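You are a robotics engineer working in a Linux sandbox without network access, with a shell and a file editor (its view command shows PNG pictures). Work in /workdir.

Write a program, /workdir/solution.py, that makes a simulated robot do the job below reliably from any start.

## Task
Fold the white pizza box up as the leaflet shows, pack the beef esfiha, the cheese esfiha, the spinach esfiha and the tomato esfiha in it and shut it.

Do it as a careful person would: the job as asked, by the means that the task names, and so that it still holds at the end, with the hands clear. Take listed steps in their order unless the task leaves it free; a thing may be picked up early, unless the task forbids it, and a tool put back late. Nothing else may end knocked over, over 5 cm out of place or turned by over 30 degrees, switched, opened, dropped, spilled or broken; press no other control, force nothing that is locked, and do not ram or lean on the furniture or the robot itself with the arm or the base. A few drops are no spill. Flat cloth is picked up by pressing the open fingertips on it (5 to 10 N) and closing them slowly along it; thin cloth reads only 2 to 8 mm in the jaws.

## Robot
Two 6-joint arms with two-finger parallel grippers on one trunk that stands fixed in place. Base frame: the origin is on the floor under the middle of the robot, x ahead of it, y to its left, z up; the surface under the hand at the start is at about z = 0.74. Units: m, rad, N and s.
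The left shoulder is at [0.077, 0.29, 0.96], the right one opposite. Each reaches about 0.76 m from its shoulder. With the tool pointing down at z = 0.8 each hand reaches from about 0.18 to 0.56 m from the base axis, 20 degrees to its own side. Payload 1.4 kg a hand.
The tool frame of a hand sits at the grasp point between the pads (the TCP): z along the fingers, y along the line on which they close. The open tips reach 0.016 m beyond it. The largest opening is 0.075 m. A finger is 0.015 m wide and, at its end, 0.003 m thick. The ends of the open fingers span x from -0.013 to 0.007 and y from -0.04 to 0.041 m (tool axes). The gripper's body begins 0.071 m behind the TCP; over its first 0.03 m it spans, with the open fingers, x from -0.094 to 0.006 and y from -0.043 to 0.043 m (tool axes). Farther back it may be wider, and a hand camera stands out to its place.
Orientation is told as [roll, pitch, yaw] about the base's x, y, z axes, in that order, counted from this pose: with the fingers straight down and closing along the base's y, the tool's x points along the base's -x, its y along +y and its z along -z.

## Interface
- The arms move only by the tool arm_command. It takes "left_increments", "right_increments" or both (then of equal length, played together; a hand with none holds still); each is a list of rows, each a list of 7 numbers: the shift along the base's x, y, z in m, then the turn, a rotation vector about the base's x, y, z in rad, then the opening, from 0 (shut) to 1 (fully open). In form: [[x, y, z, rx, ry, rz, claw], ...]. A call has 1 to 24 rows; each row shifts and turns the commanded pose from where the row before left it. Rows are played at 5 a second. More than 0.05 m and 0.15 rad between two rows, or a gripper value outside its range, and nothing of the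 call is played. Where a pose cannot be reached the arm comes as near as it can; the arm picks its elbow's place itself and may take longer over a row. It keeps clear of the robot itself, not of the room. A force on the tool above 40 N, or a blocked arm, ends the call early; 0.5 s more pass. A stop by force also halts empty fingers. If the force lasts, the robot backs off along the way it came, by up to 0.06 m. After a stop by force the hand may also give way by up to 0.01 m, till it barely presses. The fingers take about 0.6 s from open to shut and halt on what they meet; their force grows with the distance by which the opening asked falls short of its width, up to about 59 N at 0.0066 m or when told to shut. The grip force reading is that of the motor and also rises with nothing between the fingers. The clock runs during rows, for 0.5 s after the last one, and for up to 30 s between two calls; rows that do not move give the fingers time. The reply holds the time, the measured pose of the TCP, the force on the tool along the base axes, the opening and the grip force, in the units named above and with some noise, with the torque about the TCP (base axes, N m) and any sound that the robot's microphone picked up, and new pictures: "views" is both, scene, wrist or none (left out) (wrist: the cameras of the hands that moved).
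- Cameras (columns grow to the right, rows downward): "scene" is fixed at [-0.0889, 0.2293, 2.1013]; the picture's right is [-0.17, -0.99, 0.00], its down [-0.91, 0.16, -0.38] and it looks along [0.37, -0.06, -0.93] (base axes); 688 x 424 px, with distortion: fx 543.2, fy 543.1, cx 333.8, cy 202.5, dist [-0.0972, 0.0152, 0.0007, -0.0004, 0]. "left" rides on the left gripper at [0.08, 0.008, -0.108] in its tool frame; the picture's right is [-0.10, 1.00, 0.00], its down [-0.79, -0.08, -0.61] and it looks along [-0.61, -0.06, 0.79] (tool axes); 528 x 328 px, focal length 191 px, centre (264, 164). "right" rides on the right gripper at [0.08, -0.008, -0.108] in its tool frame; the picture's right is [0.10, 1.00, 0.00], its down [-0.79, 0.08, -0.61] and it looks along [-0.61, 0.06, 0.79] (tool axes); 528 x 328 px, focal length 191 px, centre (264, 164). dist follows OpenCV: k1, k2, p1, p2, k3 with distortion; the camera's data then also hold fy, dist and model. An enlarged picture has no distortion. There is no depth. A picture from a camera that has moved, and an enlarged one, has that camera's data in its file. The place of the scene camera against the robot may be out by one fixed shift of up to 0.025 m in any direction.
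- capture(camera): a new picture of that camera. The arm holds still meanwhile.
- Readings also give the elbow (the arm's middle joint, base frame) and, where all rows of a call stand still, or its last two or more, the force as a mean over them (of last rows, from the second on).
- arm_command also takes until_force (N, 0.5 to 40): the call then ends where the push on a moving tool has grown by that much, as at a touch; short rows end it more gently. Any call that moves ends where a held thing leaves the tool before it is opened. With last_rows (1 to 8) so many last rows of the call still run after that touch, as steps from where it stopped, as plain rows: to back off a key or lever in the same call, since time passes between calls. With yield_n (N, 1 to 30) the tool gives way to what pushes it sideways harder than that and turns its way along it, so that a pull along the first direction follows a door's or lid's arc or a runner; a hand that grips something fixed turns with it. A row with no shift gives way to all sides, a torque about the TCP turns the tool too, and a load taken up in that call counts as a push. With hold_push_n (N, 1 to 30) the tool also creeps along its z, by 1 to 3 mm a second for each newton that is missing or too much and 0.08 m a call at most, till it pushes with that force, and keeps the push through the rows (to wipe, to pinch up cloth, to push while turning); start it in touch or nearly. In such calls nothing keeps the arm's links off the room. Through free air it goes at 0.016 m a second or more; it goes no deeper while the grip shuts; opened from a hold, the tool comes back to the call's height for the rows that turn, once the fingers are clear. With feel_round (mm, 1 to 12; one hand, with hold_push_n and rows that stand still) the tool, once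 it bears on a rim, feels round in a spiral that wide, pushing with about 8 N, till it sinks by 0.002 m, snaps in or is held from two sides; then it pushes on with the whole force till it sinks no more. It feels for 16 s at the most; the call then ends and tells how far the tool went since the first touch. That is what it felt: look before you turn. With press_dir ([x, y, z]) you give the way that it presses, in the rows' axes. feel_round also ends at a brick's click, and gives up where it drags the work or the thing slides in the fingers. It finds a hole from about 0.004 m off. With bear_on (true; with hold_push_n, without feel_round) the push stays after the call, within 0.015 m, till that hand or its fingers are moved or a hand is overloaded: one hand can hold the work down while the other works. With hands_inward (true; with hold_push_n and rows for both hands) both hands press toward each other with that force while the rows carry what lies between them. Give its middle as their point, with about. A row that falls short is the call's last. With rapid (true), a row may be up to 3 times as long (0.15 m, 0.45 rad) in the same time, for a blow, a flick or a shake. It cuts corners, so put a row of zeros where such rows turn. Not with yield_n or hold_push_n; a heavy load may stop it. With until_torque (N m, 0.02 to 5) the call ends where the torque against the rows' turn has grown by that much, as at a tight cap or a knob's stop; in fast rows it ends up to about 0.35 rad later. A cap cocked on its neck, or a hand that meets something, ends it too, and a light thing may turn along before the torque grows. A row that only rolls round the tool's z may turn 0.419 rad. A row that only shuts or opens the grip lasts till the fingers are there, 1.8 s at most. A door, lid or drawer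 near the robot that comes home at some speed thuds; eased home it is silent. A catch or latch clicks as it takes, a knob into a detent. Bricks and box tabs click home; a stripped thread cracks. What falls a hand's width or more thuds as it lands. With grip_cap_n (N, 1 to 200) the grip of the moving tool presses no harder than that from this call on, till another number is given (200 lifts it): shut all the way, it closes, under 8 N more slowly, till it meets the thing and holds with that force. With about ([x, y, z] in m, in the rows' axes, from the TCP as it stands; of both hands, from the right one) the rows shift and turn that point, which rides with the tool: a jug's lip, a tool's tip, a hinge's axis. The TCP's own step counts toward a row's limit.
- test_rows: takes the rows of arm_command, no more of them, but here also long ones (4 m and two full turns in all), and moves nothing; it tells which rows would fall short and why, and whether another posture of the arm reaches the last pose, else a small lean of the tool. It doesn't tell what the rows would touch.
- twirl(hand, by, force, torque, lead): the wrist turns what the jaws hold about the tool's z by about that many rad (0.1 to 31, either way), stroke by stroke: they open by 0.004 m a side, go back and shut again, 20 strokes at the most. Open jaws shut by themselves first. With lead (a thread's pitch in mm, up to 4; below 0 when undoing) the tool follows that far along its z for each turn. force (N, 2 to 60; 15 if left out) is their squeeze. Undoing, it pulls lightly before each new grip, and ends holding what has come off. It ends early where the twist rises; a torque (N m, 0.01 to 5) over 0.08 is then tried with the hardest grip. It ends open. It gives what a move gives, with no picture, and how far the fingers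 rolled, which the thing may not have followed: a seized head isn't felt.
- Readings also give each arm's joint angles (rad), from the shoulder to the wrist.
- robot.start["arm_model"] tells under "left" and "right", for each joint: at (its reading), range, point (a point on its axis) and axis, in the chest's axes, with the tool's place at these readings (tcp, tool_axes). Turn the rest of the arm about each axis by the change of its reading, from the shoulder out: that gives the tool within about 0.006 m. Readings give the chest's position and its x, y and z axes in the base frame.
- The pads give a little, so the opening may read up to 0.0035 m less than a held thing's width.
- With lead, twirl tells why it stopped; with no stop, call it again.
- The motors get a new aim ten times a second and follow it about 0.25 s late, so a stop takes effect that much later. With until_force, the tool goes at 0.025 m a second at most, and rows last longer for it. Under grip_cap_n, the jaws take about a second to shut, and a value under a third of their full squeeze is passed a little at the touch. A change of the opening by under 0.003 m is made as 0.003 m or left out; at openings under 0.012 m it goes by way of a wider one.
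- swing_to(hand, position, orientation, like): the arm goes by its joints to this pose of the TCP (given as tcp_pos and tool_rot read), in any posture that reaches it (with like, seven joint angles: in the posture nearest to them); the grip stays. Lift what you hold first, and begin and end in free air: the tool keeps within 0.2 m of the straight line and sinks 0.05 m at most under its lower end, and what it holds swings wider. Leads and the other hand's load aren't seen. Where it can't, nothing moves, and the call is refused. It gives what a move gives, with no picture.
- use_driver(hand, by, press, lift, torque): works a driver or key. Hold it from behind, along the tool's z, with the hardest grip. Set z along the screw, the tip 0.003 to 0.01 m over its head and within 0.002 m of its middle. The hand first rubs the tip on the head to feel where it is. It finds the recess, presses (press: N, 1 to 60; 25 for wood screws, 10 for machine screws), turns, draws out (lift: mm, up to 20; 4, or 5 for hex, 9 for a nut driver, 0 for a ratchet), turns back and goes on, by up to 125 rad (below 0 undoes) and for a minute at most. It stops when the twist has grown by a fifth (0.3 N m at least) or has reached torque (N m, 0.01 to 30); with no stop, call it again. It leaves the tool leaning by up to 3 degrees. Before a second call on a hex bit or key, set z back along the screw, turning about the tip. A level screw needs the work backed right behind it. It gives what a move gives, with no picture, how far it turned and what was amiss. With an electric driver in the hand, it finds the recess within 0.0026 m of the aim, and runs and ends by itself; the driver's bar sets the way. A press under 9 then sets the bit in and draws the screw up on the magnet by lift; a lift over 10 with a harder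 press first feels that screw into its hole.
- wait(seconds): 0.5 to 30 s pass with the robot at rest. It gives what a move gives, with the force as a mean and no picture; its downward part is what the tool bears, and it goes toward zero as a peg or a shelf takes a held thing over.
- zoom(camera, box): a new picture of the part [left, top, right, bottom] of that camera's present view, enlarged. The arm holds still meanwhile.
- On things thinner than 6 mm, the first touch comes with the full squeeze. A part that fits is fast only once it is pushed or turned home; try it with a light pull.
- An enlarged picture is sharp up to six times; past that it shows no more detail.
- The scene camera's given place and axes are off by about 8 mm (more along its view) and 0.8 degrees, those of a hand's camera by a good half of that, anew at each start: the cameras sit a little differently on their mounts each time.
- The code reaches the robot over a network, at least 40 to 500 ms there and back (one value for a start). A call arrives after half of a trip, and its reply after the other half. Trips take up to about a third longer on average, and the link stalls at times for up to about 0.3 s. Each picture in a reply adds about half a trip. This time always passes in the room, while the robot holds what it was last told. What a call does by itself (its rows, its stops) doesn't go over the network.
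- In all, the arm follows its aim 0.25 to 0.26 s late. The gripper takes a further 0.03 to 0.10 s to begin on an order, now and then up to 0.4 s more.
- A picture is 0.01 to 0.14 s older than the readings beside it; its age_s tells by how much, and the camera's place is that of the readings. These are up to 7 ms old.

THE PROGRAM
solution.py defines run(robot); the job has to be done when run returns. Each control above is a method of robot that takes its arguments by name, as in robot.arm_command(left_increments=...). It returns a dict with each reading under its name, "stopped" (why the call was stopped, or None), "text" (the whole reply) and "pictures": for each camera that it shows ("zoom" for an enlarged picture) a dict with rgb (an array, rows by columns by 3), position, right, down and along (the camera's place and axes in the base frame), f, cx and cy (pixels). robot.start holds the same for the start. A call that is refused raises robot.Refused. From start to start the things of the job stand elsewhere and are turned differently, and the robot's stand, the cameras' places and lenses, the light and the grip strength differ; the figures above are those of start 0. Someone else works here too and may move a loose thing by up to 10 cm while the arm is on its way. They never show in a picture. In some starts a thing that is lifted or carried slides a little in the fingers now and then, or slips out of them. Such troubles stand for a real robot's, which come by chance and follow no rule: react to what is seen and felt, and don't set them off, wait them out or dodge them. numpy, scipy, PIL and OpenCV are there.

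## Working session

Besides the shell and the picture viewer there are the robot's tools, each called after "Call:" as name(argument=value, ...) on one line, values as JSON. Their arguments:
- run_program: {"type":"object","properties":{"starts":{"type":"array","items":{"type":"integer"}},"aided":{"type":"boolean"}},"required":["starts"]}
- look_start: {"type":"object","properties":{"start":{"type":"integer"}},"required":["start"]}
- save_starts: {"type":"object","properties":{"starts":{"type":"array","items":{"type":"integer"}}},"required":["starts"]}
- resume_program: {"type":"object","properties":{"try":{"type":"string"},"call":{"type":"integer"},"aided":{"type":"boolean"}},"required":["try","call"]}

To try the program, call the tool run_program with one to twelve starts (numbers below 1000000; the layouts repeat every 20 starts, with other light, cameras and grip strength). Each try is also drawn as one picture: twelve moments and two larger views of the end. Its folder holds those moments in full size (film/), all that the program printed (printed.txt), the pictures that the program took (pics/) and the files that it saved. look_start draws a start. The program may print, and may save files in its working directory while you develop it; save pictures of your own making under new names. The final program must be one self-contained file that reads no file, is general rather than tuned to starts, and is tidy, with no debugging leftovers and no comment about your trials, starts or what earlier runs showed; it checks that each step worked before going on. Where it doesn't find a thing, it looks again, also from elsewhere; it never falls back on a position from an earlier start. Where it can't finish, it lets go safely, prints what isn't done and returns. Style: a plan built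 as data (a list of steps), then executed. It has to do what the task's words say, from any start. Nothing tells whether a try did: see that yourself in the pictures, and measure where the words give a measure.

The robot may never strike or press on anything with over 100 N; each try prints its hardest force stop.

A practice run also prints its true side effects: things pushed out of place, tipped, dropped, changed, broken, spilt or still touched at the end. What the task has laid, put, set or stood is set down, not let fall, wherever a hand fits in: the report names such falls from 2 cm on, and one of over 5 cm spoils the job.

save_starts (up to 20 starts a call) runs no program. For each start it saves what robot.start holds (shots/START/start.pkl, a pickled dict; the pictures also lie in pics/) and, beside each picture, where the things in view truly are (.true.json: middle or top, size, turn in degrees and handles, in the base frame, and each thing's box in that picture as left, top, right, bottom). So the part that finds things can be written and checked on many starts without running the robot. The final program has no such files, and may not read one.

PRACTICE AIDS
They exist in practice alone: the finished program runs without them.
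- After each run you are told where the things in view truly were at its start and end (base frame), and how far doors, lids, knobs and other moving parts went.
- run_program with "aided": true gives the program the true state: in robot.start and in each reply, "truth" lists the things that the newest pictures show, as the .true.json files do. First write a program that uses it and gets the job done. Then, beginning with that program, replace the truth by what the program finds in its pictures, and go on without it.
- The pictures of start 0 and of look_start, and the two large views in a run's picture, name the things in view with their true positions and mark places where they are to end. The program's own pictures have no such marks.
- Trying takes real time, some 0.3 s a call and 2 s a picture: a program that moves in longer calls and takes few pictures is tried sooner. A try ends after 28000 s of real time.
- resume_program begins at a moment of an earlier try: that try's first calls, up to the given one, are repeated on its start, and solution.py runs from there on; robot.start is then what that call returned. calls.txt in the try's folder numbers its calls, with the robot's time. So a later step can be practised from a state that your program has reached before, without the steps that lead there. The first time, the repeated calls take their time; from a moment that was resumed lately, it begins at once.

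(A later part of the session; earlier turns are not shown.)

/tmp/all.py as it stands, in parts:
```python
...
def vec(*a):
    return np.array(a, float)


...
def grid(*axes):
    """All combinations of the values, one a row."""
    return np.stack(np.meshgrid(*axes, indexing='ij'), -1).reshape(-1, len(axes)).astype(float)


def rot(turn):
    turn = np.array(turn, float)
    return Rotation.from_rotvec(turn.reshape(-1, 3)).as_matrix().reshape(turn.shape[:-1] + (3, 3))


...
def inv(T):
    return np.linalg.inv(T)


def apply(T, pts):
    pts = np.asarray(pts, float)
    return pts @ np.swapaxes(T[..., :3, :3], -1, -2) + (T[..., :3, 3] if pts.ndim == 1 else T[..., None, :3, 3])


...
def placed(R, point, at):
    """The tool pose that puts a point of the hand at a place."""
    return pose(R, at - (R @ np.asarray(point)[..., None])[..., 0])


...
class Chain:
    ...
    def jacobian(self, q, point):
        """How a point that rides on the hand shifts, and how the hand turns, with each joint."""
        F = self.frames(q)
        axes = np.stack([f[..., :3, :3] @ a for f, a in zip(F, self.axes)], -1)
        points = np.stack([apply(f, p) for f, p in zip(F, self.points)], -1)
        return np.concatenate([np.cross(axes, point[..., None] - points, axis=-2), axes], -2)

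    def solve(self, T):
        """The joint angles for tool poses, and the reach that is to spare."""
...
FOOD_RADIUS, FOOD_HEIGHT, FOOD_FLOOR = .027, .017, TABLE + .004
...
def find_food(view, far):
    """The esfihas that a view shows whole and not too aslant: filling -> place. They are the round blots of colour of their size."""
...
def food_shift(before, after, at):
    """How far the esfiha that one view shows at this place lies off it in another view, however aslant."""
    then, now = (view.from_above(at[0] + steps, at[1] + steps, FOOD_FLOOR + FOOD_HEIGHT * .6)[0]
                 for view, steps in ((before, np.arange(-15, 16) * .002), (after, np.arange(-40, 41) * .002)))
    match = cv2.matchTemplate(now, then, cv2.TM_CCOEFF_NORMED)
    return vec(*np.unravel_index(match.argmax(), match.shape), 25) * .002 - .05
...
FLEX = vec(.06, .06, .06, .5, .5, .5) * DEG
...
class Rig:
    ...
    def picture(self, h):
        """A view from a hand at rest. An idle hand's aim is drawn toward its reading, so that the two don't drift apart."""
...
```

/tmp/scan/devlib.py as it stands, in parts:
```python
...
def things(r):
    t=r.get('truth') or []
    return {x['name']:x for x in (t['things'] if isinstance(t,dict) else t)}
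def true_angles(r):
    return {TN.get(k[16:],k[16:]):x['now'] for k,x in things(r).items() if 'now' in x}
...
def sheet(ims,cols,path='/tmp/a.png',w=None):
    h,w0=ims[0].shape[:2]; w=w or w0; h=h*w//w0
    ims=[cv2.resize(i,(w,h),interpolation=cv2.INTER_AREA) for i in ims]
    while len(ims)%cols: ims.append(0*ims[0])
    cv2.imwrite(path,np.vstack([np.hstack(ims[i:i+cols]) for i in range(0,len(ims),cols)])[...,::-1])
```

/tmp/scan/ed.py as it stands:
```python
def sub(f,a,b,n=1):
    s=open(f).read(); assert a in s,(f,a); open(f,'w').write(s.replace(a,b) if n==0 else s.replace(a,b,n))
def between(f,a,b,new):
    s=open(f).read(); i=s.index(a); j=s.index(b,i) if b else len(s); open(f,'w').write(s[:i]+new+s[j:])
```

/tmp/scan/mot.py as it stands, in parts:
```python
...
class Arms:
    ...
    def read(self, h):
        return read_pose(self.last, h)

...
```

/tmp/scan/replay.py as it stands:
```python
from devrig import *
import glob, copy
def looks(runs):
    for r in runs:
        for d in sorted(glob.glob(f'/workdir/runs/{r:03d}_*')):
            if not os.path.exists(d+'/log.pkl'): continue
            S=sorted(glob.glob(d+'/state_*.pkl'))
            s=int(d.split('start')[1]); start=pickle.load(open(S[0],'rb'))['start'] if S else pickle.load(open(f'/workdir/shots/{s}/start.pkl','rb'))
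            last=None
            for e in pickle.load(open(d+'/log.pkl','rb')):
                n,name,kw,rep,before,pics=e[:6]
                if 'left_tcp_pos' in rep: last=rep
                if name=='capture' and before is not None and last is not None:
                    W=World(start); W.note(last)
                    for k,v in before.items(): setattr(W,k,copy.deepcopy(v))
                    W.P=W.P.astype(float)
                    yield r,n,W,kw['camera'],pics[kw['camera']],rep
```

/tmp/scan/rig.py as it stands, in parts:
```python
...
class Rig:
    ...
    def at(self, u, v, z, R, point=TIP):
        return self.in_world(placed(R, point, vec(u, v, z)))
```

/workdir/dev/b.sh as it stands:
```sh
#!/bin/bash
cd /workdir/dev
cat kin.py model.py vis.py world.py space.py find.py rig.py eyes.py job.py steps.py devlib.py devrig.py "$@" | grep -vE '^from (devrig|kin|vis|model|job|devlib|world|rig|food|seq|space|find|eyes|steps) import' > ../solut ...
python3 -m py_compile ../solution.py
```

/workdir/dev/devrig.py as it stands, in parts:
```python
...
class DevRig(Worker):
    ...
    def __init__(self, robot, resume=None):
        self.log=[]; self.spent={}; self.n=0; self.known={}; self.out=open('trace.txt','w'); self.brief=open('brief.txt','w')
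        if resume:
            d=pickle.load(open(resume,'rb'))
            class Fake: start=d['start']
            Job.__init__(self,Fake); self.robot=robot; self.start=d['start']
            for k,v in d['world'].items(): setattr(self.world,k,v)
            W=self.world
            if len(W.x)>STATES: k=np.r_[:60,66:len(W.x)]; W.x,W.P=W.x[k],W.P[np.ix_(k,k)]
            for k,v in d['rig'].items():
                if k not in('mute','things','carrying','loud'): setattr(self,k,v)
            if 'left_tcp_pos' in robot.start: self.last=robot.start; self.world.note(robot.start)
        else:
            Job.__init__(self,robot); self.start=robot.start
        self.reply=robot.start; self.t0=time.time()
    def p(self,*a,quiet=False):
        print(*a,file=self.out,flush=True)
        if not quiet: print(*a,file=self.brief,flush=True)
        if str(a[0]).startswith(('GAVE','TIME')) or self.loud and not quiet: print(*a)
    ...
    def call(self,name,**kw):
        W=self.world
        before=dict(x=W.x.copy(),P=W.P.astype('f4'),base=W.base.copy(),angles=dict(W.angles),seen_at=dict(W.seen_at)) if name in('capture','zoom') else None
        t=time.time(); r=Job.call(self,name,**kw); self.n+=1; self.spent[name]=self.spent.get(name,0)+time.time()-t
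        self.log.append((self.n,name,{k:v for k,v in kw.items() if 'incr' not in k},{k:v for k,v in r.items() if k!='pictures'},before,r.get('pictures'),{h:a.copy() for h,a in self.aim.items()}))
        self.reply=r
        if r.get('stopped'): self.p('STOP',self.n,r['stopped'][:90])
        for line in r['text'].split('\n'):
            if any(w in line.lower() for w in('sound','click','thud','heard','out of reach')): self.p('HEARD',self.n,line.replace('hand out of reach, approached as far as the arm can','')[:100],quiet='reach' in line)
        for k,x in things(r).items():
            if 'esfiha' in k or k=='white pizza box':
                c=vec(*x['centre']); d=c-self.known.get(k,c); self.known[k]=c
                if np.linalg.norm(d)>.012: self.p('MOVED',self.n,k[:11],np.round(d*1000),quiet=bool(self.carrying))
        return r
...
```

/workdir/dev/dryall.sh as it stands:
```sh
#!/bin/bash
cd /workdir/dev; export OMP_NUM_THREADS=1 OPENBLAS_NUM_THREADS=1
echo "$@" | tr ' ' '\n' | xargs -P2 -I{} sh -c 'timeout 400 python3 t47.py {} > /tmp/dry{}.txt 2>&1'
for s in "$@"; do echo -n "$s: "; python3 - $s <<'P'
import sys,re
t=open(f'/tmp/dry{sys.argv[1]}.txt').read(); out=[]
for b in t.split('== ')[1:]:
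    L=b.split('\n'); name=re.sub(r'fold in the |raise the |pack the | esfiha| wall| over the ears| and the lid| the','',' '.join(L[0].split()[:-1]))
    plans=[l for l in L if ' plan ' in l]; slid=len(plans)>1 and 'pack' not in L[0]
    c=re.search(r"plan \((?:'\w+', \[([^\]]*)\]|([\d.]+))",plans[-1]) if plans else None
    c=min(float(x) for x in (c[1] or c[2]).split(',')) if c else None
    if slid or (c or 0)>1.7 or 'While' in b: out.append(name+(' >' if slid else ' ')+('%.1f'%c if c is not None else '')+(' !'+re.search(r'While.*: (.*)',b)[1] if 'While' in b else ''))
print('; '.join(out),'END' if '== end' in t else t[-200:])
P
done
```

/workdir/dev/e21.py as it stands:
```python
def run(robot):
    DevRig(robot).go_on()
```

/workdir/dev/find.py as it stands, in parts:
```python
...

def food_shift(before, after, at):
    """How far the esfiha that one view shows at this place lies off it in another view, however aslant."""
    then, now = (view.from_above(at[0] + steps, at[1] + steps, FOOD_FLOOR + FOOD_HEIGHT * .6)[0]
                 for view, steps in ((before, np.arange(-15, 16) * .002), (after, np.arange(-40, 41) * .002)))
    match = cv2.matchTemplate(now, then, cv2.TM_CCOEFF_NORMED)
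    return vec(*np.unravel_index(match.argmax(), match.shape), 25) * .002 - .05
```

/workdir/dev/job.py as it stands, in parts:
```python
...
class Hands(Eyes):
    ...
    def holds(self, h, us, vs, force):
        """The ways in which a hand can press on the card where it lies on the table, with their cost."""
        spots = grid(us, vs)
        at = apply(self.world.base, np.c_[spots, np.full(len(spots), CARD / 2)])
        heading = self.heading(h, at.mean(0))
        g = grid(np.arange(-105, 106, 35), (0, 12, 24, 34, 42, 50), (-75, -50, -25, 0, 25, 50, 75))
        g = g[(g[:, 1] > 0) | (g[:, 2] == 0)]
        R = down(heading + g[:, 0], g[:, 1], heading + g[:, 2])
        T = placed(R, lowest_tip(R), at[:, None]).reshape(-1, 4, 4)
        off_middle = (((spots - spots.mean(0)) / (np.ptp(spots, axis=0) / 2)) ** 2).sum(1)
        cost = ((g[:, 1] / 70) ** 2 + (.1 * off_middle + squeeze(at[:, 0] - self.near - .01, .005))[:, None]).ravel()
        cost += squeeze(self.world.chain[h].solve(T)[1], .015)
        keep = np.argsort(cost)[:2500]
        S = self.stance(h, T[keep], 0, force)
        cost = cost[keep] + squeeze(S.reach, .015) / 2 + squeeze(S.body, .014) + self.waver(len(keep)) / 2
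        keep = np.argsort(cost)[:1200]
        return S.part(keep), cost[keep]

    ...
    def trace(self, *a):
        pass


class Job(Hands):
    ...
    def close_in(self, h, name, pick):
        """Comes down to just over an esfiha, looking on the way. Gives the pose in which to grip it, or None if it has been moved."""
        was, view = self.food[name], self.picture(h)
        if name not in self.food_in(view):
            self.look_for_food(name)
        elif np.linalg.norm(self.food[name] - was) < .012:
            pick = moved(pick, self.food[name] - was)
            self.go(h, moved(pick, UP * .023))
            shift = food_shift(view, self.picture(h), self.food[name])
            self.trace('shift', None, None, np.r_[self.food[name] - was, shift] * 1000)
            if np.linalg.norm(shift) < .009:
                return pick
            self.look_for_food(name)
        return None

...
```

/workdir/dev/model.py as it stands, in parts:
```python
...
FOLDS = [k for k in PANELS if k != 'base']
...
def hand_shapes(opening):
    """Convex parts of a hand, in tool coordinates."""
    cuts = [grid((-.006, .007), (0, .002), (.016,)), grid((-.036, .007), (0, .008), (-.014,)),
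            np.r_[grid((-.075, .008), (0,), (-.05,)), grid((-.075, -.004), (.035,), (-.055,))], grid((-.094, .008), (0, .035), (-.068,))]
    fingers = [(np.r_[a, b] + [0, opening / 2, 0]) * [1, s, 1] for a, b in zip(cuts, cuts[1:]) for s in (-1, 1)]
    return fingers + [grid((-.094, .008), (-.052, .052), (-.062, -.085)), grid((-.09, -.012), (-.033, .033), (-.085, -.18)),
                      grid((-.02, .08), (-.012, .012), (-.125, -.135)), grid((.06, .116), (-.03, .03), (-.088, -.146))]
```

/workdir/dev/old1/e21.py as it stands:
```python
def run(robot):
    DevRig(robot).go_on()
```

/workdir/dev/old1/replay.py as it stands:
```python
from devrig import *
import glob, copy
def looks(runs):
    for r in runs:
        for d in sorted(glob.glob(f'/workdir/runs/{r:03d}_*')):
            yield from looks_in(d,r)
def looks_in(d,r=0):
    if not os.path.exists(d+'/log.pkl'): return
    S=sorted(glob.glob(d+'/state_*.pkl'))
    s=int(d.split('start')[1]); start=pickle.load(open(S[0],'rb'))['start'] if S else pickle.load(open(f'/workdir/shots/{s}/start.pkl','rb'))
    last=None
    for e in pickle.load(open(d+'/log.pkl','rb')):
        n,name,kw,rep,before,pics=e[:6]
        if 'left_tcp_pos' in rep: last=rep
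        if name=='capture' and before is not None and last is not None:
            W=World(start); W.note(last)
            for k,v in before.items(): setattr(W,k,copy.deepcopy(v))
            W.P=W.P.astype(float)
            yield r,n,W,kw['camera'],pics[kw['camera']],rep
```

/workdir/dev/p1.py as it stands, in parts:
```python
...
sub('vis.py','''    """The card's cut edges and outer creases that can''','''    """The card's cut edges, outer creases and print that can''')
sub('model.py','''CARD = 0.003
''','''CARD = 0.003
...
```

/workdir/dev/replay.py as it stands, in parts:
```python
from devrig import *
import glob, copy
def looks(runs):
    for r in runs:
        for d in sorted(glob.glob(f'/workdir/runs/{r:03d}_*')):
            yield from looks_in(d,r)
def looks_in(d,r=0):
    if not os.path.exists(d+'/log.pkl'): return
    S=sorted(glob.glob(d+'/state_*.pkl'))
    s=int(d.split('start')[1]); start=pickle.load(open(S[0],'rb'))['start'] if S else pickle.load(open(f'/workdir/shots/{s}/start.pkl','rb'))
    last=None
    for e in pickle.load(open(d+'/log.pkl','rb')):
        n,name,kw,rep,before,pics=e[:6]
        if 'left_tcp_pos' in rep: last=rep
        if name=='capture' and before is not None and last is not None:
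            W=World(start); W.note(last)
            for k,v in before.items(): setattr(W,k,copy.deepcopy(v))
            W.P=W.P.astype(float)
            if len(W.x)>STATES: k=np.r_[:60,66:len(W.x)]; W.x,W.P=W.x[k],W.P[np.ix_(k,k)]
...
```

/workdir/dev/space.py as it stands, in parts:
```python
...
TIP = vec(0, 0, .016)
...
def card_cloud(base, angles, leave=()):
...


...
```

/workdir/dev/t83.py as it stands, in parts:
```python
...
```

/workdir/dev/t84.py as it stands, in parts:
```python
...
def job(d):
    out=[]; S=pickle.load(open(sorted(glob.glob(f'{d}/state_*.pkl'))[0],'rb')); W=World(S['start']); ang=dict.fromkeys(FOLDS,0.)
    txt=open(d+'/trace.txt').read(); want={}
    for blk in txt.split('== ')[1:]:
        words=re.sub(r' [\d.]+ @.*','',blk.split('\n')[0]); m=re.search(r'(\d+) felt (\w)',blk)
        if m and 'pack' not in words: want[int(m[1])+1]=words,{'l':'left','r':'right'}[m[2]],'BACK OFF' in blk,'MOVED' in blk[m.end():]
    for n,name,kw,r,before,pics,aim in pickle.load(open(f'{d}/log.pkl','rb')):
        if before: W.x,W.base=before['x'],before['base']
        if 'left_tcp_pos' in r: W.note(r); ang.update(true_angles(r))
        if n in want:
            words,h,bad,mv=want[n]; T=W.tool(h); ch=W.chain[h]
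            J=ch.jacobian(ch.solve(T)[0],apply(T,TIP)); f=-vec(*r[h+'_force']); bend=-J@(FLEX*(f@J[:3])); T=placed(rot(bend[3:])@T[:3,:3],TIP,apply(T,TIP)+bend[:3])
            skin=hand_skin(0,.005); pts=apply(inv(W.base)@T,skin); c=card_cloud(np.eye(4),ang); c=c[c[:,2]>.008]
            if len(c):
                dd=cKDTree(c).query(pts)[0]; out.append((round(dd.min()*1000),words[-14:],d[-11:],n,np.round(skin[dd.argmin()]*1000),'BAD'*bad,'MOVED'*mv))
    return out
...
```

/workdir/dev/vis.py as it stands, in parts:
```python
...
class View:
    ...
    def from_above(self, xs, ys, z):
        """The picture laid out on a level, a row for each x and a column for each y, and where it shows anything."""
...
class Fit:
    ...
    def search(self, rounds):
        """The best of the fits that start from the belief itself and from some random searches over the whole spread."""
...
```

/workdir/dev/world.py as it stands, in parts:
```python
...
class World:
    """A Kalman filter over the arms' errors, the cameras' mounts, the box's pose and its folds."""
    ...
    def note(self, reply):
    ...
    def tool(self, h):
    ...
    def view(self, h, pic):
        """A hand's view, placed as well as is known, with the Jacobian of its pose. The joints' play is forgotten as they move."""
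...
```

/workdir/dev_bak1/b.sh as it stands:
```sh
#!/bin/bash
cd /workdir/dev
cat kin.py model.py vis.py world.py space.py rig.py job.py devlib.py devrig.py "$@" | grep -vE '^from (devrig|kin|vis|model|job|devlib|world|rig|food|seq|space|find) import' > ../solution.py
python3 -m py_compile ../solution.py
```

```bash
cd /workdir/dev && cat > t85.py <<'P'
from replay import *
import sys,multiprocessing as mp
def job(d):
    txt=open(d+'/trace.txt').read(); ns={int(m[1]):m[2] for m in re.finditer(r'(\d+) shift (.*)',txt)}; out=[]; prev=None
    names={int(m[2]):m[1] for m in re.finditer(r'== pack the (\w+) esfiha [\d.]+ @(\d+)',txt)}
    for r,n,W,h,pic,rep in looks_in(d):
        if n in ns:
            name=names[max(k for k in names if k<n)]
            a=prev[0].view(h,prev[1]); b=W.view(h,pic); at=find_food(a,1).get(name)
            if at is not None:
                then,now=(v.from_above(at[0]+s,at[1]+s,FOOD_FLOOR+FOOD_HEIGHT*.6)[0] for v,s in((a,np.arange(-15,16)*.002),(b,np.arange(-40,41)*.002)))
                m=cv2.matchTemplate(now,then,cv2.TM_CCOEFF_NORMED)
                out.append((round(float(m.max()),2),d[-11:],n,name,food_shift(a,b,at)[:2]*1000,then,now,a.rgb,b.rgb))
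        prev=W,pic
    return out
if __name__=='__main__':
    with mp.Pool(2) as p: R=sum(p.map(job,sorted(sum([glob.glob(f'/workdir/runs/{r}_*') for r in sys.argv[1:]],[]))),[])
    R.sort(key=lambda r:r[0]); print(len(R),[r[0] for r in R][::5]); pickle.dump(R,open('/tmp/R.pkl','wb'))
    for r in R[:8]+[r for r in R if r[1].endswith('79')]: print(*r[:5])
    ims=[]
    for r in [r for r in R if r[1].endswith('79') and r[2]==511]+R[:2]:
        ims+=[r[7],r[8],np.uint8(np.hstack([cv2.resize(r[5],(200,328)),cv2.resize(r[6],(328,328))]))]
    sheet(ims,3,w=440)
P
python3 t85.py 079 082 084
```

```text
248 [0.41, 0.62, 0.65, 0.67, 0.68, 0.69, 0.7, 0.71, 0.72, 0.72, 0.73, 0.73, 0.74, 0.75, 0.76, 0.77, 0.78, 0.79, 0.79, 0.8, 0.81, 0.82, 0.83, 0.84, 0.85, 0.86, 0.86, 0.87, 0.87, 0.87, 0.88, 0.88, 0.89, 0.89, 0.9, 0.91, 0.91, 0.91, 0.92, 0.92, 0.93, 0.93, 0.93, 0.94, 0.94, 0.94, 0.95, 0.95, 0.96, 0.97]
0.41 082_start54 542 spinach [22.  4.]
0.6 079_start47 496 beef [-2. -4.]
0.6 079_start49 487 beef [ 2. -6.]
0.6 079_start50 769 beef [-4. -2.]
0.61 079_start50 779 beef [-4. -4.]
0.62 079_start50 789 beef [-4. -4.]
0.62 079_start50 799 beef [-4. -4.]
0.63 079_start45 742 cheese [ 0. -2.]
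0.7 084_start79 511 cheese [2. 2.]
0.83 084_start79 537 cheese [0. 0.]
0.85 084_start79 593 tomato [-2.  2.]
0.91 084_start79 484 beef [2. 0.]
0.97 084_start79 565 spinach [0. 0.]
```

View /tmp/a.png

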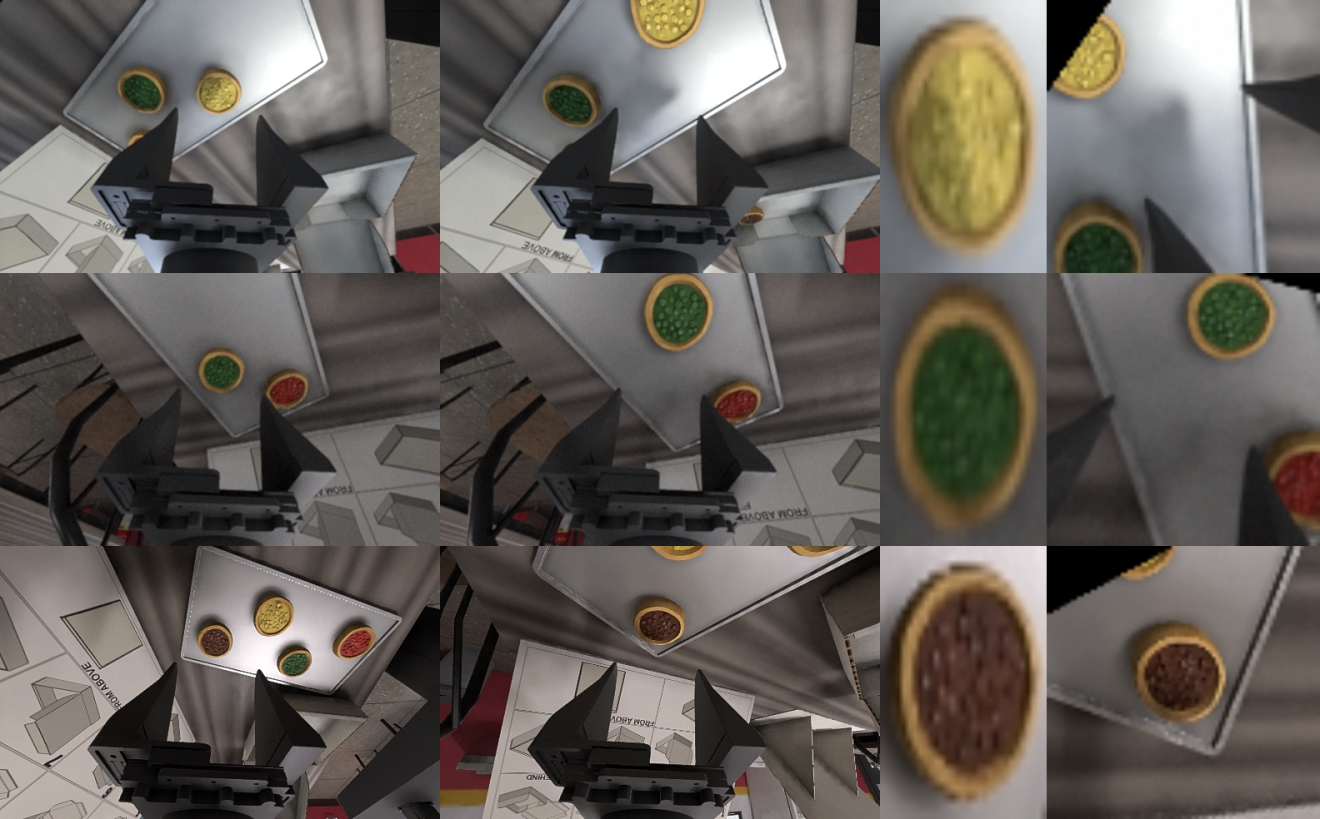

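```bash
cd /workdir/dev && cat > t86.py <<'P'
from devrig import *
R=pickle.load(open('/tmp/R.pkl','rb')); out=[]
def hue(im):
    return -np.diff(im,axis=2)/(im.mean(2,keepdims=True)+20)
for r in R:
    then,now=(np.float32(hue(im)) for im in r[5:7])
    m=cv2.matchTemplate(now,then,cv2.TM_SQDIFF); i=np.unravel_index(m.argmin(),m.shape)
    e=((then-np.median(then[[0,-1]][:,[0,1,2,-3,-2,-1]],axis=(0,1)))**2).sum()
    out.append((round(float(m.min()/(then**2).sum()),2),round(float(m.min()/e),2),*r[:5],vec(*i)*2-50))
out.sort(key=lambda o:-o[0])
for o in out[:10]: print(*o)
print([o[0] for o in out][::8]); d=np.array([o[-1]-o[-2] for o in out[2:]]); print(np.abs(d).max(0),d.std(0), np.sort(np.linalg.norm([o[-1] for o in out],axis=1))[-12:],np.sort(np.linalg.norm([o[-2] for o in out],axis=1))[-12:])
P
python3 t86.py
```

```text
0.43 0.38 0.7 084_start79 511 cheese [2. 2.] [-44. -50.]
0.4 0.39 0.41 082_start54 542 spinach [22.  4.] [-50.  28.]
0.2 0.19 0.63 079_start49 542 spinach [ 2. -6.] [ 0. -4.]
0.2 0.23 0.67 079_start52 595 beef [ 6. -4.] [ 0. -4.]
0.19 0.22 0.6 079_start47 496 beef [-2. -4.] [-4. -4.]
0.19 0.23 0.6 079_start49 487 beef [ 2. -6.] [ 0. -4.]
0.19 0.22 0.67 079_start52 605 beef [ 6. -4.] [ 0. -4.]
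0.19 0.22 0.68 079_start52 585 beef [ 6. -4.] [ 0. -4.]
0.18 0.21 0.66 079_start52 575 beef [ 6. -4.] [ 0. -4.]
0.18 0.18 0.66 079_start53 532 spinach [ 2. -4.] [-2. -2.]
[0.43, 0.18, 0.16, 0.12, 0.11, 0.1, 0.09, 0.08, 0.07, 0.06, 0.06, 0.05, 0.05, 0.05, 0.05, 0.05, 0.04, 0.04, 0.04, 0.04, 0.03, 0.03, 0.03, 0.02, 0.02, 0.02, 0.02, 0.02, 0.01, 0.01, 0.01]
[30. 52.] [2.3 3.4] [ 6.   6.   6.   6.3  6.3  6.3  7.2  7.2  7.2 50.6 57.3 66.6] [ 6.3  6.3  6.3  6.3  6.3  7.2  7.2  7.2  7.2 22.4 50.4 59.4]
```

```bash
cd /workdir/dev && python3 - <<'P'
from ed import *
s=open('find.py').read(); s=s[:s.index('def food_shift')]+'''def lies_still(before, after, at):
    """Whether the esfiha that one view shows at this place lies there in another view too, however aslant. It goes by hue, which shadows don't change."""
    def hues(view, reach):
        steps = np.arange(-reach, reach + 1) * .002
        rgb = view.from_above(at[0] + steps, at[1] + steps, FOOD_FLOOR + FOOD_HEIGHT * .6)[0]
        return np.diff(rgb) / (rgb.mean(2, keepdims=True) + 20)
    then = hues(before, 15)
    unlike = cv2.matchTemplate(hues(after, 40), then, cv2.TM_SQDIFF) / (then ** 2).sum()
    return unlike.min() < .4 and np.linalg.norm(vec(*np.unravel_index(unlike.argmin(), unlike.shape)) - 25) * .002 < .009
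'''
open('find.py','w').write(s)
sub('job.py','''            shift = food_shift(view, self.picture(h), self.food[name])
            self.trace('shift', None, None, np.r_[self.food[name] - was, shift] * 1000)
            if np.linalg.norm(shift) < .009:
                return pick
''','''            if lies_still(view, self.picture(h), self.food[name]):
                return pick
            self.trace('shift', None, None, name)
''')
P
sed -n '/^== fold in the near wing/,/^== raise the back/p' ../runs/084_start75/trace.txt | cut -c1-150 | grep -v prise; sed -n '/^== fold in the near wing/,/^== raise the back/p' ../runs/084_start79/trace.txt | cut -c1-150 | grep -v prise;  python3 t83.py 084_start75 399 right; python3 t83.py 084_start79 407 right
```

```text
== fold in the near wing 26.9 @353 816s
353 place (array([360.,  95.,   0.]), 30) 
353 place (array([390., 110.,   0.]), 3.3) 
353 place (array([360., 155.,   0.]), 30) 
353 place (array([370.,  50.,  -7.]), 1.6) 
353 place (array([360.,  95.,  14.]), 30) 
353 place (array([360., 110., -14.]), 1.6) 
353 place (array([330.,  95.,   0.]), 28.0) 
353 place (array([380.,  50.,   7.]), 9.1) 
353 place (array([340.,  35.,   0.]), 15.0) 
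353 place (array([380., 155.,   7.]), 8.6) 
353 place (array([390., 110., -14.]), 2.2) 
353 place (array([340., 140.,   7.]), 30) 
353 place (array([380., 170.,  -7.]), 4.7) 
353 place (array([330., 140.,  -7.]), 30) 
353 plan (0.0, 'left', 'sideF', array([0., 0., 0.])) 
357 see (0.72, 24) [ 0.8  0.9 -0.4]
359 pinched l [91.6 -0.6 25.5] F [0. 0. 2.] 2.4  [ 2.6 -2.1 -0. ]
MOVED 360 white pizza [-12.  -1.   1.]
365 locate (0.87, 113, inf) [ 2.7 -2.6 -0.4]
365 box [358. 114. -13.] [ 2.3  1.4 -0.2] 
365 plan ('left', [1.69], array([10.,  0.,  5., 15.]), array([-16. , 219.7])) 
371 see (0.89, 35) [ 2.4  1.4 -0.1]
374 felt r [ -9.7 224.3   8.2] F [-2. -6.  9.] [8.  7.9 6.4] wingF=92 [ 1.4  0.7 -0.3]
377 see (0.85, 39) [ 1.3  0.6 -0.3]
384 felt l [-142.9  249.2    0.1] F [2. 1. 8.] [20.   8.1 -0.8]  [ 1.5  0.7 -0.4]
385 in l [-131.1  243.9    0.1] F [-13.   1.   1.]   [ 1.3  0.8 -0.4]
397 over l [-56.6 246.3  11.9] F [-2. -3.  5.]  wingN=162 [ 1.4  1.  -0.2]
398 over l [-56.5 246.3  11.9] F [-2. -2.  5.]   [ 1.4  1.  -0.2]
MOVED 402 white pizza [ -3.  -7. -11.]
406 locate (0.82, 105, 25.0) [ 3.3  7.6 -1.1]
406 box [356. 108. -13.] [ 1.6  2.2 -0.4] wingN=89(+3)
== raise the back wall and the lid 1.3 @406 961s
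== fold in the near wing 2.7 @325 797s
325 place (array([360.,  95.,   0.]), 30) 
325 place (array([390., 110.,   0.]), 1.9) 
325 place (array([360., 155.,   0.]), 30) 
325 place (array([370.,  50.,  -7.]), 1.6) 
325 place (array([360.,  95.,  14.]), 30) 
325 place (array([360., 110., -14.]), 1.3) 
325 plan (0.0, 'left', 'sideN', array([0., 0., 0.])) 
329 see (0.78, 51) [-6.9  2.2 -0.2]
331 pinched l [-90.6  -0.9  24.8] F [0. 0. 1.] 2.4 sideN=89 inner=98 [-9.4  2.2  0.1]
MOVED 332 white pizza [-12. -29.   0.]
337 locate (0.88, 117, inf) [-9.2  2.5  0.1]
337 box [363. 112. -14.] [-6.6  4.1  0.2] fearF=90(+0)
337 plan ('left', [1.42], array([10.,  0.,  5., 15.]), array([ -1. , 219.6])) 
342 see (0.91, 37) [-6.5  4.2  0.3]
345 felt r [  3.7 225.1  12.9] F [ 0.  2. 11.] [ 8.   9.3 13. ]  [-7.4  3.8 -0.3]
348 see (0.93, 45) [-7.5  3.7 -0.3]
354 felt l [-140.1  248.4    1.5] F [-0. -1.  6.] [16.   7.1  0.7]  [-7.1  3.5 -0.5]
355 in l [-131.7  243.1    1.6] F [-17.  -1.  -0.]   [-6.9  3.5 -0.5]
367 over l [-55.8 246.3  12.3] F [-2. -2.  5.]  wingN=164 [-6.7  3.5 -0. ]
368 over l [-55.7 246.3  12.3] F [-2. -2.  5.]   [-6.7  3.5 -0. ]
376 locate (0.87, 116, 30.8) [-9.7  5.  -0.3]
376 box [365. 110. -14.] [-7.   3.3  0.3] wingN=91(+0)
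== fold in the far wing 1.1 @376 912s
376 plan ('left', [1.12], array([ 10.,   1.,   5., -15.]), array([-11. , 219.8])) 
381 see (0.91, 35) [-6.9  3.3  0.4]
384 felt r [ -6.9 222.7   8.3] F [1. 5. 6.] [8.  6.5 3.9] wingN=91 [-6.6  2.6  0.1]
387 see (0.92, 42) [-6.6  2.6  0.1]
392 felt l [137.6 226.7   1.3] F [-4. -1.  8.] [12.   7.7  0.4]  [-6.6  2.5  0.1]
393 in l [131.5 229.9   1.1] F [13. -0.  2.]   [-6.8  2.6  0.1]
405 over l [ 56.6 224.8   9.5] F [-2. -4.  4.]  wingF=171 [-6.8  2.3 -0.1]
406 over l [ 56.6 225.    9.7] F [ 1. -2.  4.]   [-6.8  2.3 -0.1]
MOVED 410 white pizza [ -3.  -7. -11.]
414 locate (0.85, 109, 8.1) [-4.1 10.1 -0.2]
414 box [364. 103. -14.] [-5.7  4.4  0.3] 
== raise the back wall and the lid 1.0 @414 981s
[[   1.    -0.1   -0.1  -12.8]
 [   0.1   -0.6    0.8  213.8]
 [  -0.1   -0.8   -0.6   15. ]
 [   0.     0.     0.  1000. ]]
back 12.9 hand [  8.  52. -62.] box [  0.  133.5  12.5]
lid 4.4 hand [ 3.9  2.4 13.9] box [-10.8 223.2   4. ]
sideN 17.3 hand [-90.2  52.  -84.1] box [-94.4 110.4  38.7]
bearN 17.2 hand [-78.9  52.  -85. ] box [-83.  110.4  37.8]
wingN 19.1 hand [-65.2  23.9 -44.1] box [-73.1 160.6  32.3]
sideF 15.2 hand [  92.    30.  -129.4] box [ 93.1 100.6  60.8]
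bearF 16.6 hand [  92.    30.  -123.9] box [ 92.4 104.9  57.4]
[[   1.    -0.1   -0.1  -13.8]
 [   0.    -0.7    0.8  209.7]
 [  -0.1   -0.8   -0.6    9.7]
 [   0.     0.     0.  1000. ]]
base 27.5 hand [  8.   52.  -81.6] box [ -0.5 114.2  21. ]
back 8.7 hand [  8.  52. -62.] box [ -2.9 129.1   8.5]
lid 1.5 hand [ 7.   0.  12.7] box [ -8.4 219.6   0.7]
sideN 16.4 hand [-90.2  52.  -84.1] box [-97.3 108.6  36.8]
bearN 15.2 hand [-78.9  52.  -85. ] box [-86.  108.4  35.7]
wingN 16.7 hand [-62.8  26.6 -42.2] box [-73.1 158.   25.4]
sideF 7.6 hand [  94.7   30.  -123.9] box [92.2 99.3 52. ]
bearF 8.8 hand [  94.7   30.  -123.9] box [92.2 99.3 52. ]
```

```bash
cd /workdir/dev && cat > t87.py <<'P'
from devrig import *
import sys,glob,multiprocessing as mp
def job(d):
    out=[]; S=pickle.load(open(sorted(glob.glob(f'{d}/state_*.pkl'))[0],'rb')); W=World(S['start']); ang=dict.fromkeys(FOLDS,0.)
    txt=open(d+'/trace.txt').read(); want={}
    for blk in txt.split('== ')[1:]:
        words=re.sub(r' [\d.]+ @.*','',blk.split('\n')[0]); m=re.search(r'(\d+) felt (\w).*?F \[.*?\] \[(.*?)\]',blk)
        if m and 'pack' not in words: want[int(m[1])]=words,{'l':'left','r':'right'}[m[2]],float(m[3].split()[2]),int(blk.split(' box ')[-2].split()[-1]) if ' box ' in blk else 0
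    log=pickle.load(open(f'{d}/log.pkl','rb')); zs={e[0]:things(e[3]).get('white pizza box',{}).get('centre',[0,0,0])[2] for e in log}
    for n,name,kw,r,before,pics,aim in log:
        if before: W.x,W.base=before['x'],before['base']
        if 'left_tcp_pos' in r: W.note(r); ang.update(true_angles(r))
        if n in want:
            words,h,high,end=want[n]; T=W.tool(h); ch=W.chain[h]
            J=ch.jacobian(ch.solve(T)[0],apply(T,TIP)); f=-vec(*r[h+'_force']); bend=-J@(FLEX*(f@J[:3])); T=placed(rot(bend[3:])@T[:3,:3],TIP,apply(T,TIP)+bend[:3])
            L=inv(W.base)@T; c=card_cloud(np.eye(4),ang); c=c[c[:,2]>.008]
            rail=apply(L,grid((-.09,0),(-.065,.065),(-.061,)))[:,2].min()
            cam=apply(inv(L),c); k=np.linalg.norm(cam-(.086,0,-.12),axis=1); 
            wr=apply(L,vec(-.045,0,-.15))
            out.append((high,words[-13:],d[-11:],n,round(rail*1000),round(k.min(initial=1)*1000),np.round(cam[k.argmin()]*1000) if len(c) else '',np.round(L[2,:3],2).tolist(),round((max(zs.get(i,0) for i in range(n,end+1))-.741)*1000) if end>n else 0))
    return out
if __name__=='__main__':
    with mp.Pool(2) as p: R=sum(p.map(job,sorted(sum([glob.glob(f'/workdir/runs/{r}_*') for r in sys.argv[1:]],[]))),[])
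    pickle.dump(R,open('/tmp/R.pkl','wb')); print(len(R))
    for key,n in((lambda r:-r[0],12),(lambda r:r[4],10),(lambda r:r[5],12),(lambda r:-r[-1],8)):
        print('--'); [print(*r) for r in sorted(R,key=key)[:n]]
P
python3 t87.py 079 082 083 084
```

```text
431
--
13.0 the near wing 084_start79 345 13 55 [  79.   55. -119.] [-0.11, -0.78, -0.62] 11
12.9  the far wing 082_start58 311 13 57 [104.  -2. -66.] [-0.27, -0.74, -0.62] 4
12.8  the far wing 084_start71 328 14 58 [104.  -1. -65.] [-0.27, -0.73, -0.63] 5
12.4  the far wing 084_start75 323 15 56 [105.   3. -68.] [-0.27, -0.75, -0.61] 5
11.2  the far wing 082_start54 334 12 55 [102.  -2. -67.] [-0.27, -0.74, -0.62] 5
11.0  the far wing 084_start66 378 25 65 [105.   3. -58.] [-0.23, -0.64, -0.74] 1
10.0  the far wing 084_start61 341 10 62 [102.  -3. -60.] [-0.27, -0.73, -0.62] 6
9.6  the far wing 082_start46 429 27 65 [108.   9. -59.] [-0.23, -0.65, -0.72] 1
9.5 the near wing 079_start39 345 17 51 [  61.   43. -130.] [-0.44, -0.64, -0.63] 1
8.8  the far wing 079_start31 394 20 55 [103.  48. -99.] [-0.11, -0.66, -0.74] 1
7.9 the near wing 079_start49 339 10 43 [ 59. -25. -98.] [-0.27, 0.73, -0.62] 5
7.6 far side wall 082_start40 90 35 1000  [-0.1, -0.55, -0.83] 0
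--
0.1 the near wing 082_start55 428 -3 55 [  65.  -49. -107.] [0.06, 0.76, -0.65] 17
0.4 the near wing 083_start22 379 0 31 [  91.   28. -108.] [-0.14, -0.75, -0.65] 13
0.2 the near wing 082_start22 380 1 32 [  90.   29. -107.] [-0.13, -0.75, -0.65] 5
-1.5 ear front ear 082_start32 205 2 219 [-30. -75.  50.] [-0.14, -0.74, -0.65] 11
2.4 ear side wall 082_start46 77 2 1000  [-0.06, 0.77, -0.64] 0
3.8 the near wing 082_start46 570 2 38 [  88.   38. -117.] [-0.14, -0.75, -0.65] 11
2.2 the near wing 079_start50 657 3 39 [  83.   39. -118.] [-0.15, -0.74, -0.66] 8
3.9 the near wing 082_start43 408 3 38 [  87.   38. -117.] [-0.14, -0.74, -0.66] 9
2.8 the near wing 082_start46 493 3 40 [  84.   40. -119.] [-0.15, -0.74, -0.65] 9
-0.8 the near wing 084_start68 397 3 69 [  59.  -58. -144.] [-0.26, 0.71, -0.66] 1
--
0.4 the near wing 083_start22 379 0 31 [  91.   28. -108.] [-0.14, -0.75, -0.65] 13
0.2 the near wing 082_start22 380 1 32 [  90.   29. -107.] [-0.13, -0.75, -0.65] 5
0.9 the near wing 082_start25 384 5 37 [  97.   34. -111.] [-0.13, -0.76, -0.64] 14
3.9 the near wing 082_start43 408 3 38 [  87.   38. -117.] [-0.14, -0.74, -0.66] 9
3.8 the near wing 082_start46 570 2 38 [  88.   38. -117.] [-0.14, -0.75, -0.65] 11
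2.2 the near wing 079_start50 657 3 39 [  83.   39. -118.] [-0.15, -0.74, -0.66] 8
3.7 the near wing 082_start58 351 6 39 [ 100.   35. -109.] [-0.12, -0.77, -0.63] 14
2.8 the near wing 082_start46 493 3 40 [  84.   40. -119.] [-0.15, -0.74, -0.65] 9
5.9 the near wing 079_start31 343 12 41 [ 62. -25. -99.] [-0.27, 0.73, -0.63] 6
1.7 the near wing 079_start52 466 6 42 [  76.  -40. -127.] [-0.26, 0.72, -0.64] 1
2.5 far front ear 079_start53 223 41 42 [ 96.  13. -81.] [-0.34, -0.43, -0.84] 0
2.3 the near wing 082_start46 518 5 42 [  99.   40. -119.] [-0.14, -0.75, -0.65] 20
--
3.2 the near wing 079_start52 405 7 43 [  86.   43. -116.] [-0.13, -0.76, -0.63] 22
2.3 the near wing 082_start46 518 5 42 [  99.   40. -119.] [-0.14, -0.75, -0.65] 20
0.1 the near wing 082_start55 428 -3 55 [  65.  -49. -107.] [0.06, 0.76, -0.65] 17
0.9 the near wing 082_start25 384 5 37 [  97.   34. -111.] [-0.13, -0.76, -0.64] 14
3.7 the near wing 082_start58 351 6 39 [ 100.   35. -109.] [-0.12, -0.77, -0.63] 14
0.4 the near wing 083_start22 379 0 31 [  91.   28. -108.] [-0.14, -0.75, -0.65] 13
3.9  the far wing 084_start79 384 8 46 [  94.   46. -119.] [-0.13, -0.76, -0.63] 12
-1.5 ear front ear 082_start32 205 2 219 [-30. -75.  50.] [-0.14, -0.74, -0.65] 11
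```

```bash
cd /workdir/dev && cat > t88.py <<'P'
from devrig import *
R=pickle.load(open('/tmp/R.pkl','rb'))
for r in sorted(R,key=lambda r:-r[-1])[:11]+sorted(R,key=lambda r:-r[0])[1:4]:
    log=pickle.load(open(f'/workdir/runs/{r[2]}/log.pkl','rb')); txt=open(f'/workdir/runs/{r[2]}/trace.txt').read()
    tags={int(m[1]):m[2] for m in re.finditer(r'^(\d+) (\w+)',txt,re.M)}; print(r[1:4],r[-2],'rail',r[4])
    k=0
    for e in log:
        if r[3]-3<=e[0]<r[3]+45 and 'left_tcp_pos' in e[3]:
            T=things(e[3]); z=T.get('white pizza box',{}).get('centre',[0,0,0])[2]
            if tags.get(e[0])=='box': break
            if z>.7445 and k<3:
                k+=1; print('   ',e[0]-r[3],tags.get(e[0],''),{n[16:22]+n[-2:]:round((T[n]['pivot'][2]-.7415)*1000) for n in T if n[16:] in('left side','right side','front wall','back wall','lid flap')},'Fr',np.round(e[3]['right_force']),'zr',round(e[3]['right_tcp_pos'][2]*1000))
P
python3 t88.py
```

```text
('the near wing', '079_start52', 405) [-0.13, -0.76, -0.63] rail 7
    19  {'back wll': 25, 'lid flap': 33, 'right de': 43, 'left sde': 0} Fr [ 5.  7. -4.] zr 808
('the near wing', '082_start46', 518) [-0.14, -0.75, -0.65] rail 5
    20  {'back wll': 24, 'lid flap': 36, 'left sde': -3, 'right de': 40} Fr [ 4.  8. -4.] zr 805
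('the near wing', '082_start55', 428) [0.06, 0.76, -0.65] rail -3
    27  {'back wll': 18, 'lid flap': 21, 'left sde': 1, 'right de': 32} Fr [ 6.  7. -4.] zr 780
('the near wing', '082_start25', 384) [-0.13, -0.76, -0.64] rail 5
    27  {'back wll': 13, 'lid flap': 12, 'right de': 26, 'left sde': -1} Fr [ 7.  8. -3.] zr 772
('the near wing', '082_start58', 351) [-0.12, -0.77, -0.63] rail 6
    27  {'back wll': 13, 'lid flap': 13, 'left sde': -1, 'right de': 26} Fr [ 5.  8. -4.] zr 775
('the near wing', '083_start22', 379) [-0.14, -0.75, -0.65] rail 0
    27  {'back wll': 12, 'lid flap': 12, 'right de': 25, 'left sde': -1} Fr [-0.  1. -2.] zr 764
(' the far wing', '084_start79', 384) [-0.13, -0.76, -0.63] rail 8
    25  {'back wll': 11, 'lid flap': 12, 'left sde': -1, 'right de': 23} Fr [ 6. 11. -4.] zr 784
('ear front ear', '082_start32', 205) [-0.14, -0.74, -0.65] rail 2
    5  {'left sde': 8, 'front ll': 0, 'right de': 8, 'back wll': 16} Fr [-2. -2. 19.] zr 756
    6  {'left sde': 9, 'front ll': 0, 'right de': 10, 'back wll': 20} Fr [-3. -4. 18.] zr 756
    7 twisted {'left sde': 10, 'front ll': 0, 'right de': 11, 'back wll': 20} Fr [-2. -3. 18.] zr 756
('the near wing', '082_start46', 570) [-0.14, -0.75, -0.65] rail 2
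    26  {'back wll': 13, 'lid flap': 20, 'left sde': -1, 'right de': 21} Fr [ 3.  6. -2.] zr 783
('the near wing', '084_start75', 374) [-0.14, -0.76, -0.64] rail 5
    27  {'back wll': 11, 'lid flap': 15, 'left sde': 0, 'right de': 19} Fr [ 4.  7. -3.] zr 782
('the near wing', '084_start79', 345) [-0.11, -0.78, -0.62] rail 13
    26  {'back wll': 10, 'lid flap': 10, 'left sde': -1, 'right de': 20} Fr [ 6. 10. -4.] zr 784
(' the far wing', '082_start58', 311) [-0.27, -0.74, -0.62] rail 13
    26  {'back wll': 6, 'lid flap': 13, 'left sde': 3, 'right de': 3} Fr [ 4. 11. -4.] zr 773
(' the far wing', '084_start71', 328) [-0.27, -0.73, -0.63] rail 14
    25  {'back wll': 7, 'lid flap': 14, 'left sde': 3, 'right de': 5} Fr [ 2.  8. -5.] zr 777
(' the far wing', '084_start75', 323) [-0.27, -0.75, -0.61] rail 15
    25  {'back wll': 7, 'lid flap': 13, 'left sde': 3, 'right de': 5} Fr [ 4. 11. -4.] zr 783
```

```bash
cd /workdir/dev && python3 - <<'P'
from ed import *
sub('model.py','''    return fingers + [grid((-.094, .008), (-.052, .052), (-.062, -.085)), grid((-.09, -.012), (-.033, .033), (-.085, -.18)),
''','''    rails = np.r_[grid((-.094, .008), (-.065, .065), (-.061,)), grid((-.094, .008), (-.052, .052), (-.085,))]
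    return fingers + [rails, grid((-.09, -.012), (-.033, .033), (-.085, -.18)),
''')
sub('job.py','(0, 12, 24, 34, 42, 50), (-75','(0, 12, 24, 33, 40, 45), (-75')
P
./dryall.sh 2 3 5 8 9 10 13 14 15 0 2>&1 | cut -c1-250
```

```text
2: near side 30.0 >0.8; far back ear 30.0 >1.2; near wing 2.4 >1.2 END
3: far side 22.7 >0.4; near wing 5.9 >2.8 END
5: far side 30.0 >0.4; far wing 20.1 >0.5; near wing 6.0 >1.6 END
8: far side 13.0 >0.4; near wing 30.0 >1.8 END
9: near side 24.5 >1.6; far wing 3.0 >0.5; near wing 6.0 >1.8 END
10: near side 3.4 3.4; far side 21.9 >0.6; far front ear 2.2 >1.1; far wing 30.0 >0.7; near wing 5.6 >2.4; back 30.0 >1.0 END
13: far front ear 26.1 >0.9; near wing 6.7 >1.2 END
14: near wing 24.7 >1.8 END
15: near wing 4.2 >1.8 END
0: roll front 9.8 >0.2; near wing 2.4 >1.4 END
```

```bash
cd /workdir/dev && ./b.sh e21.py
```

```text
(no output)
```

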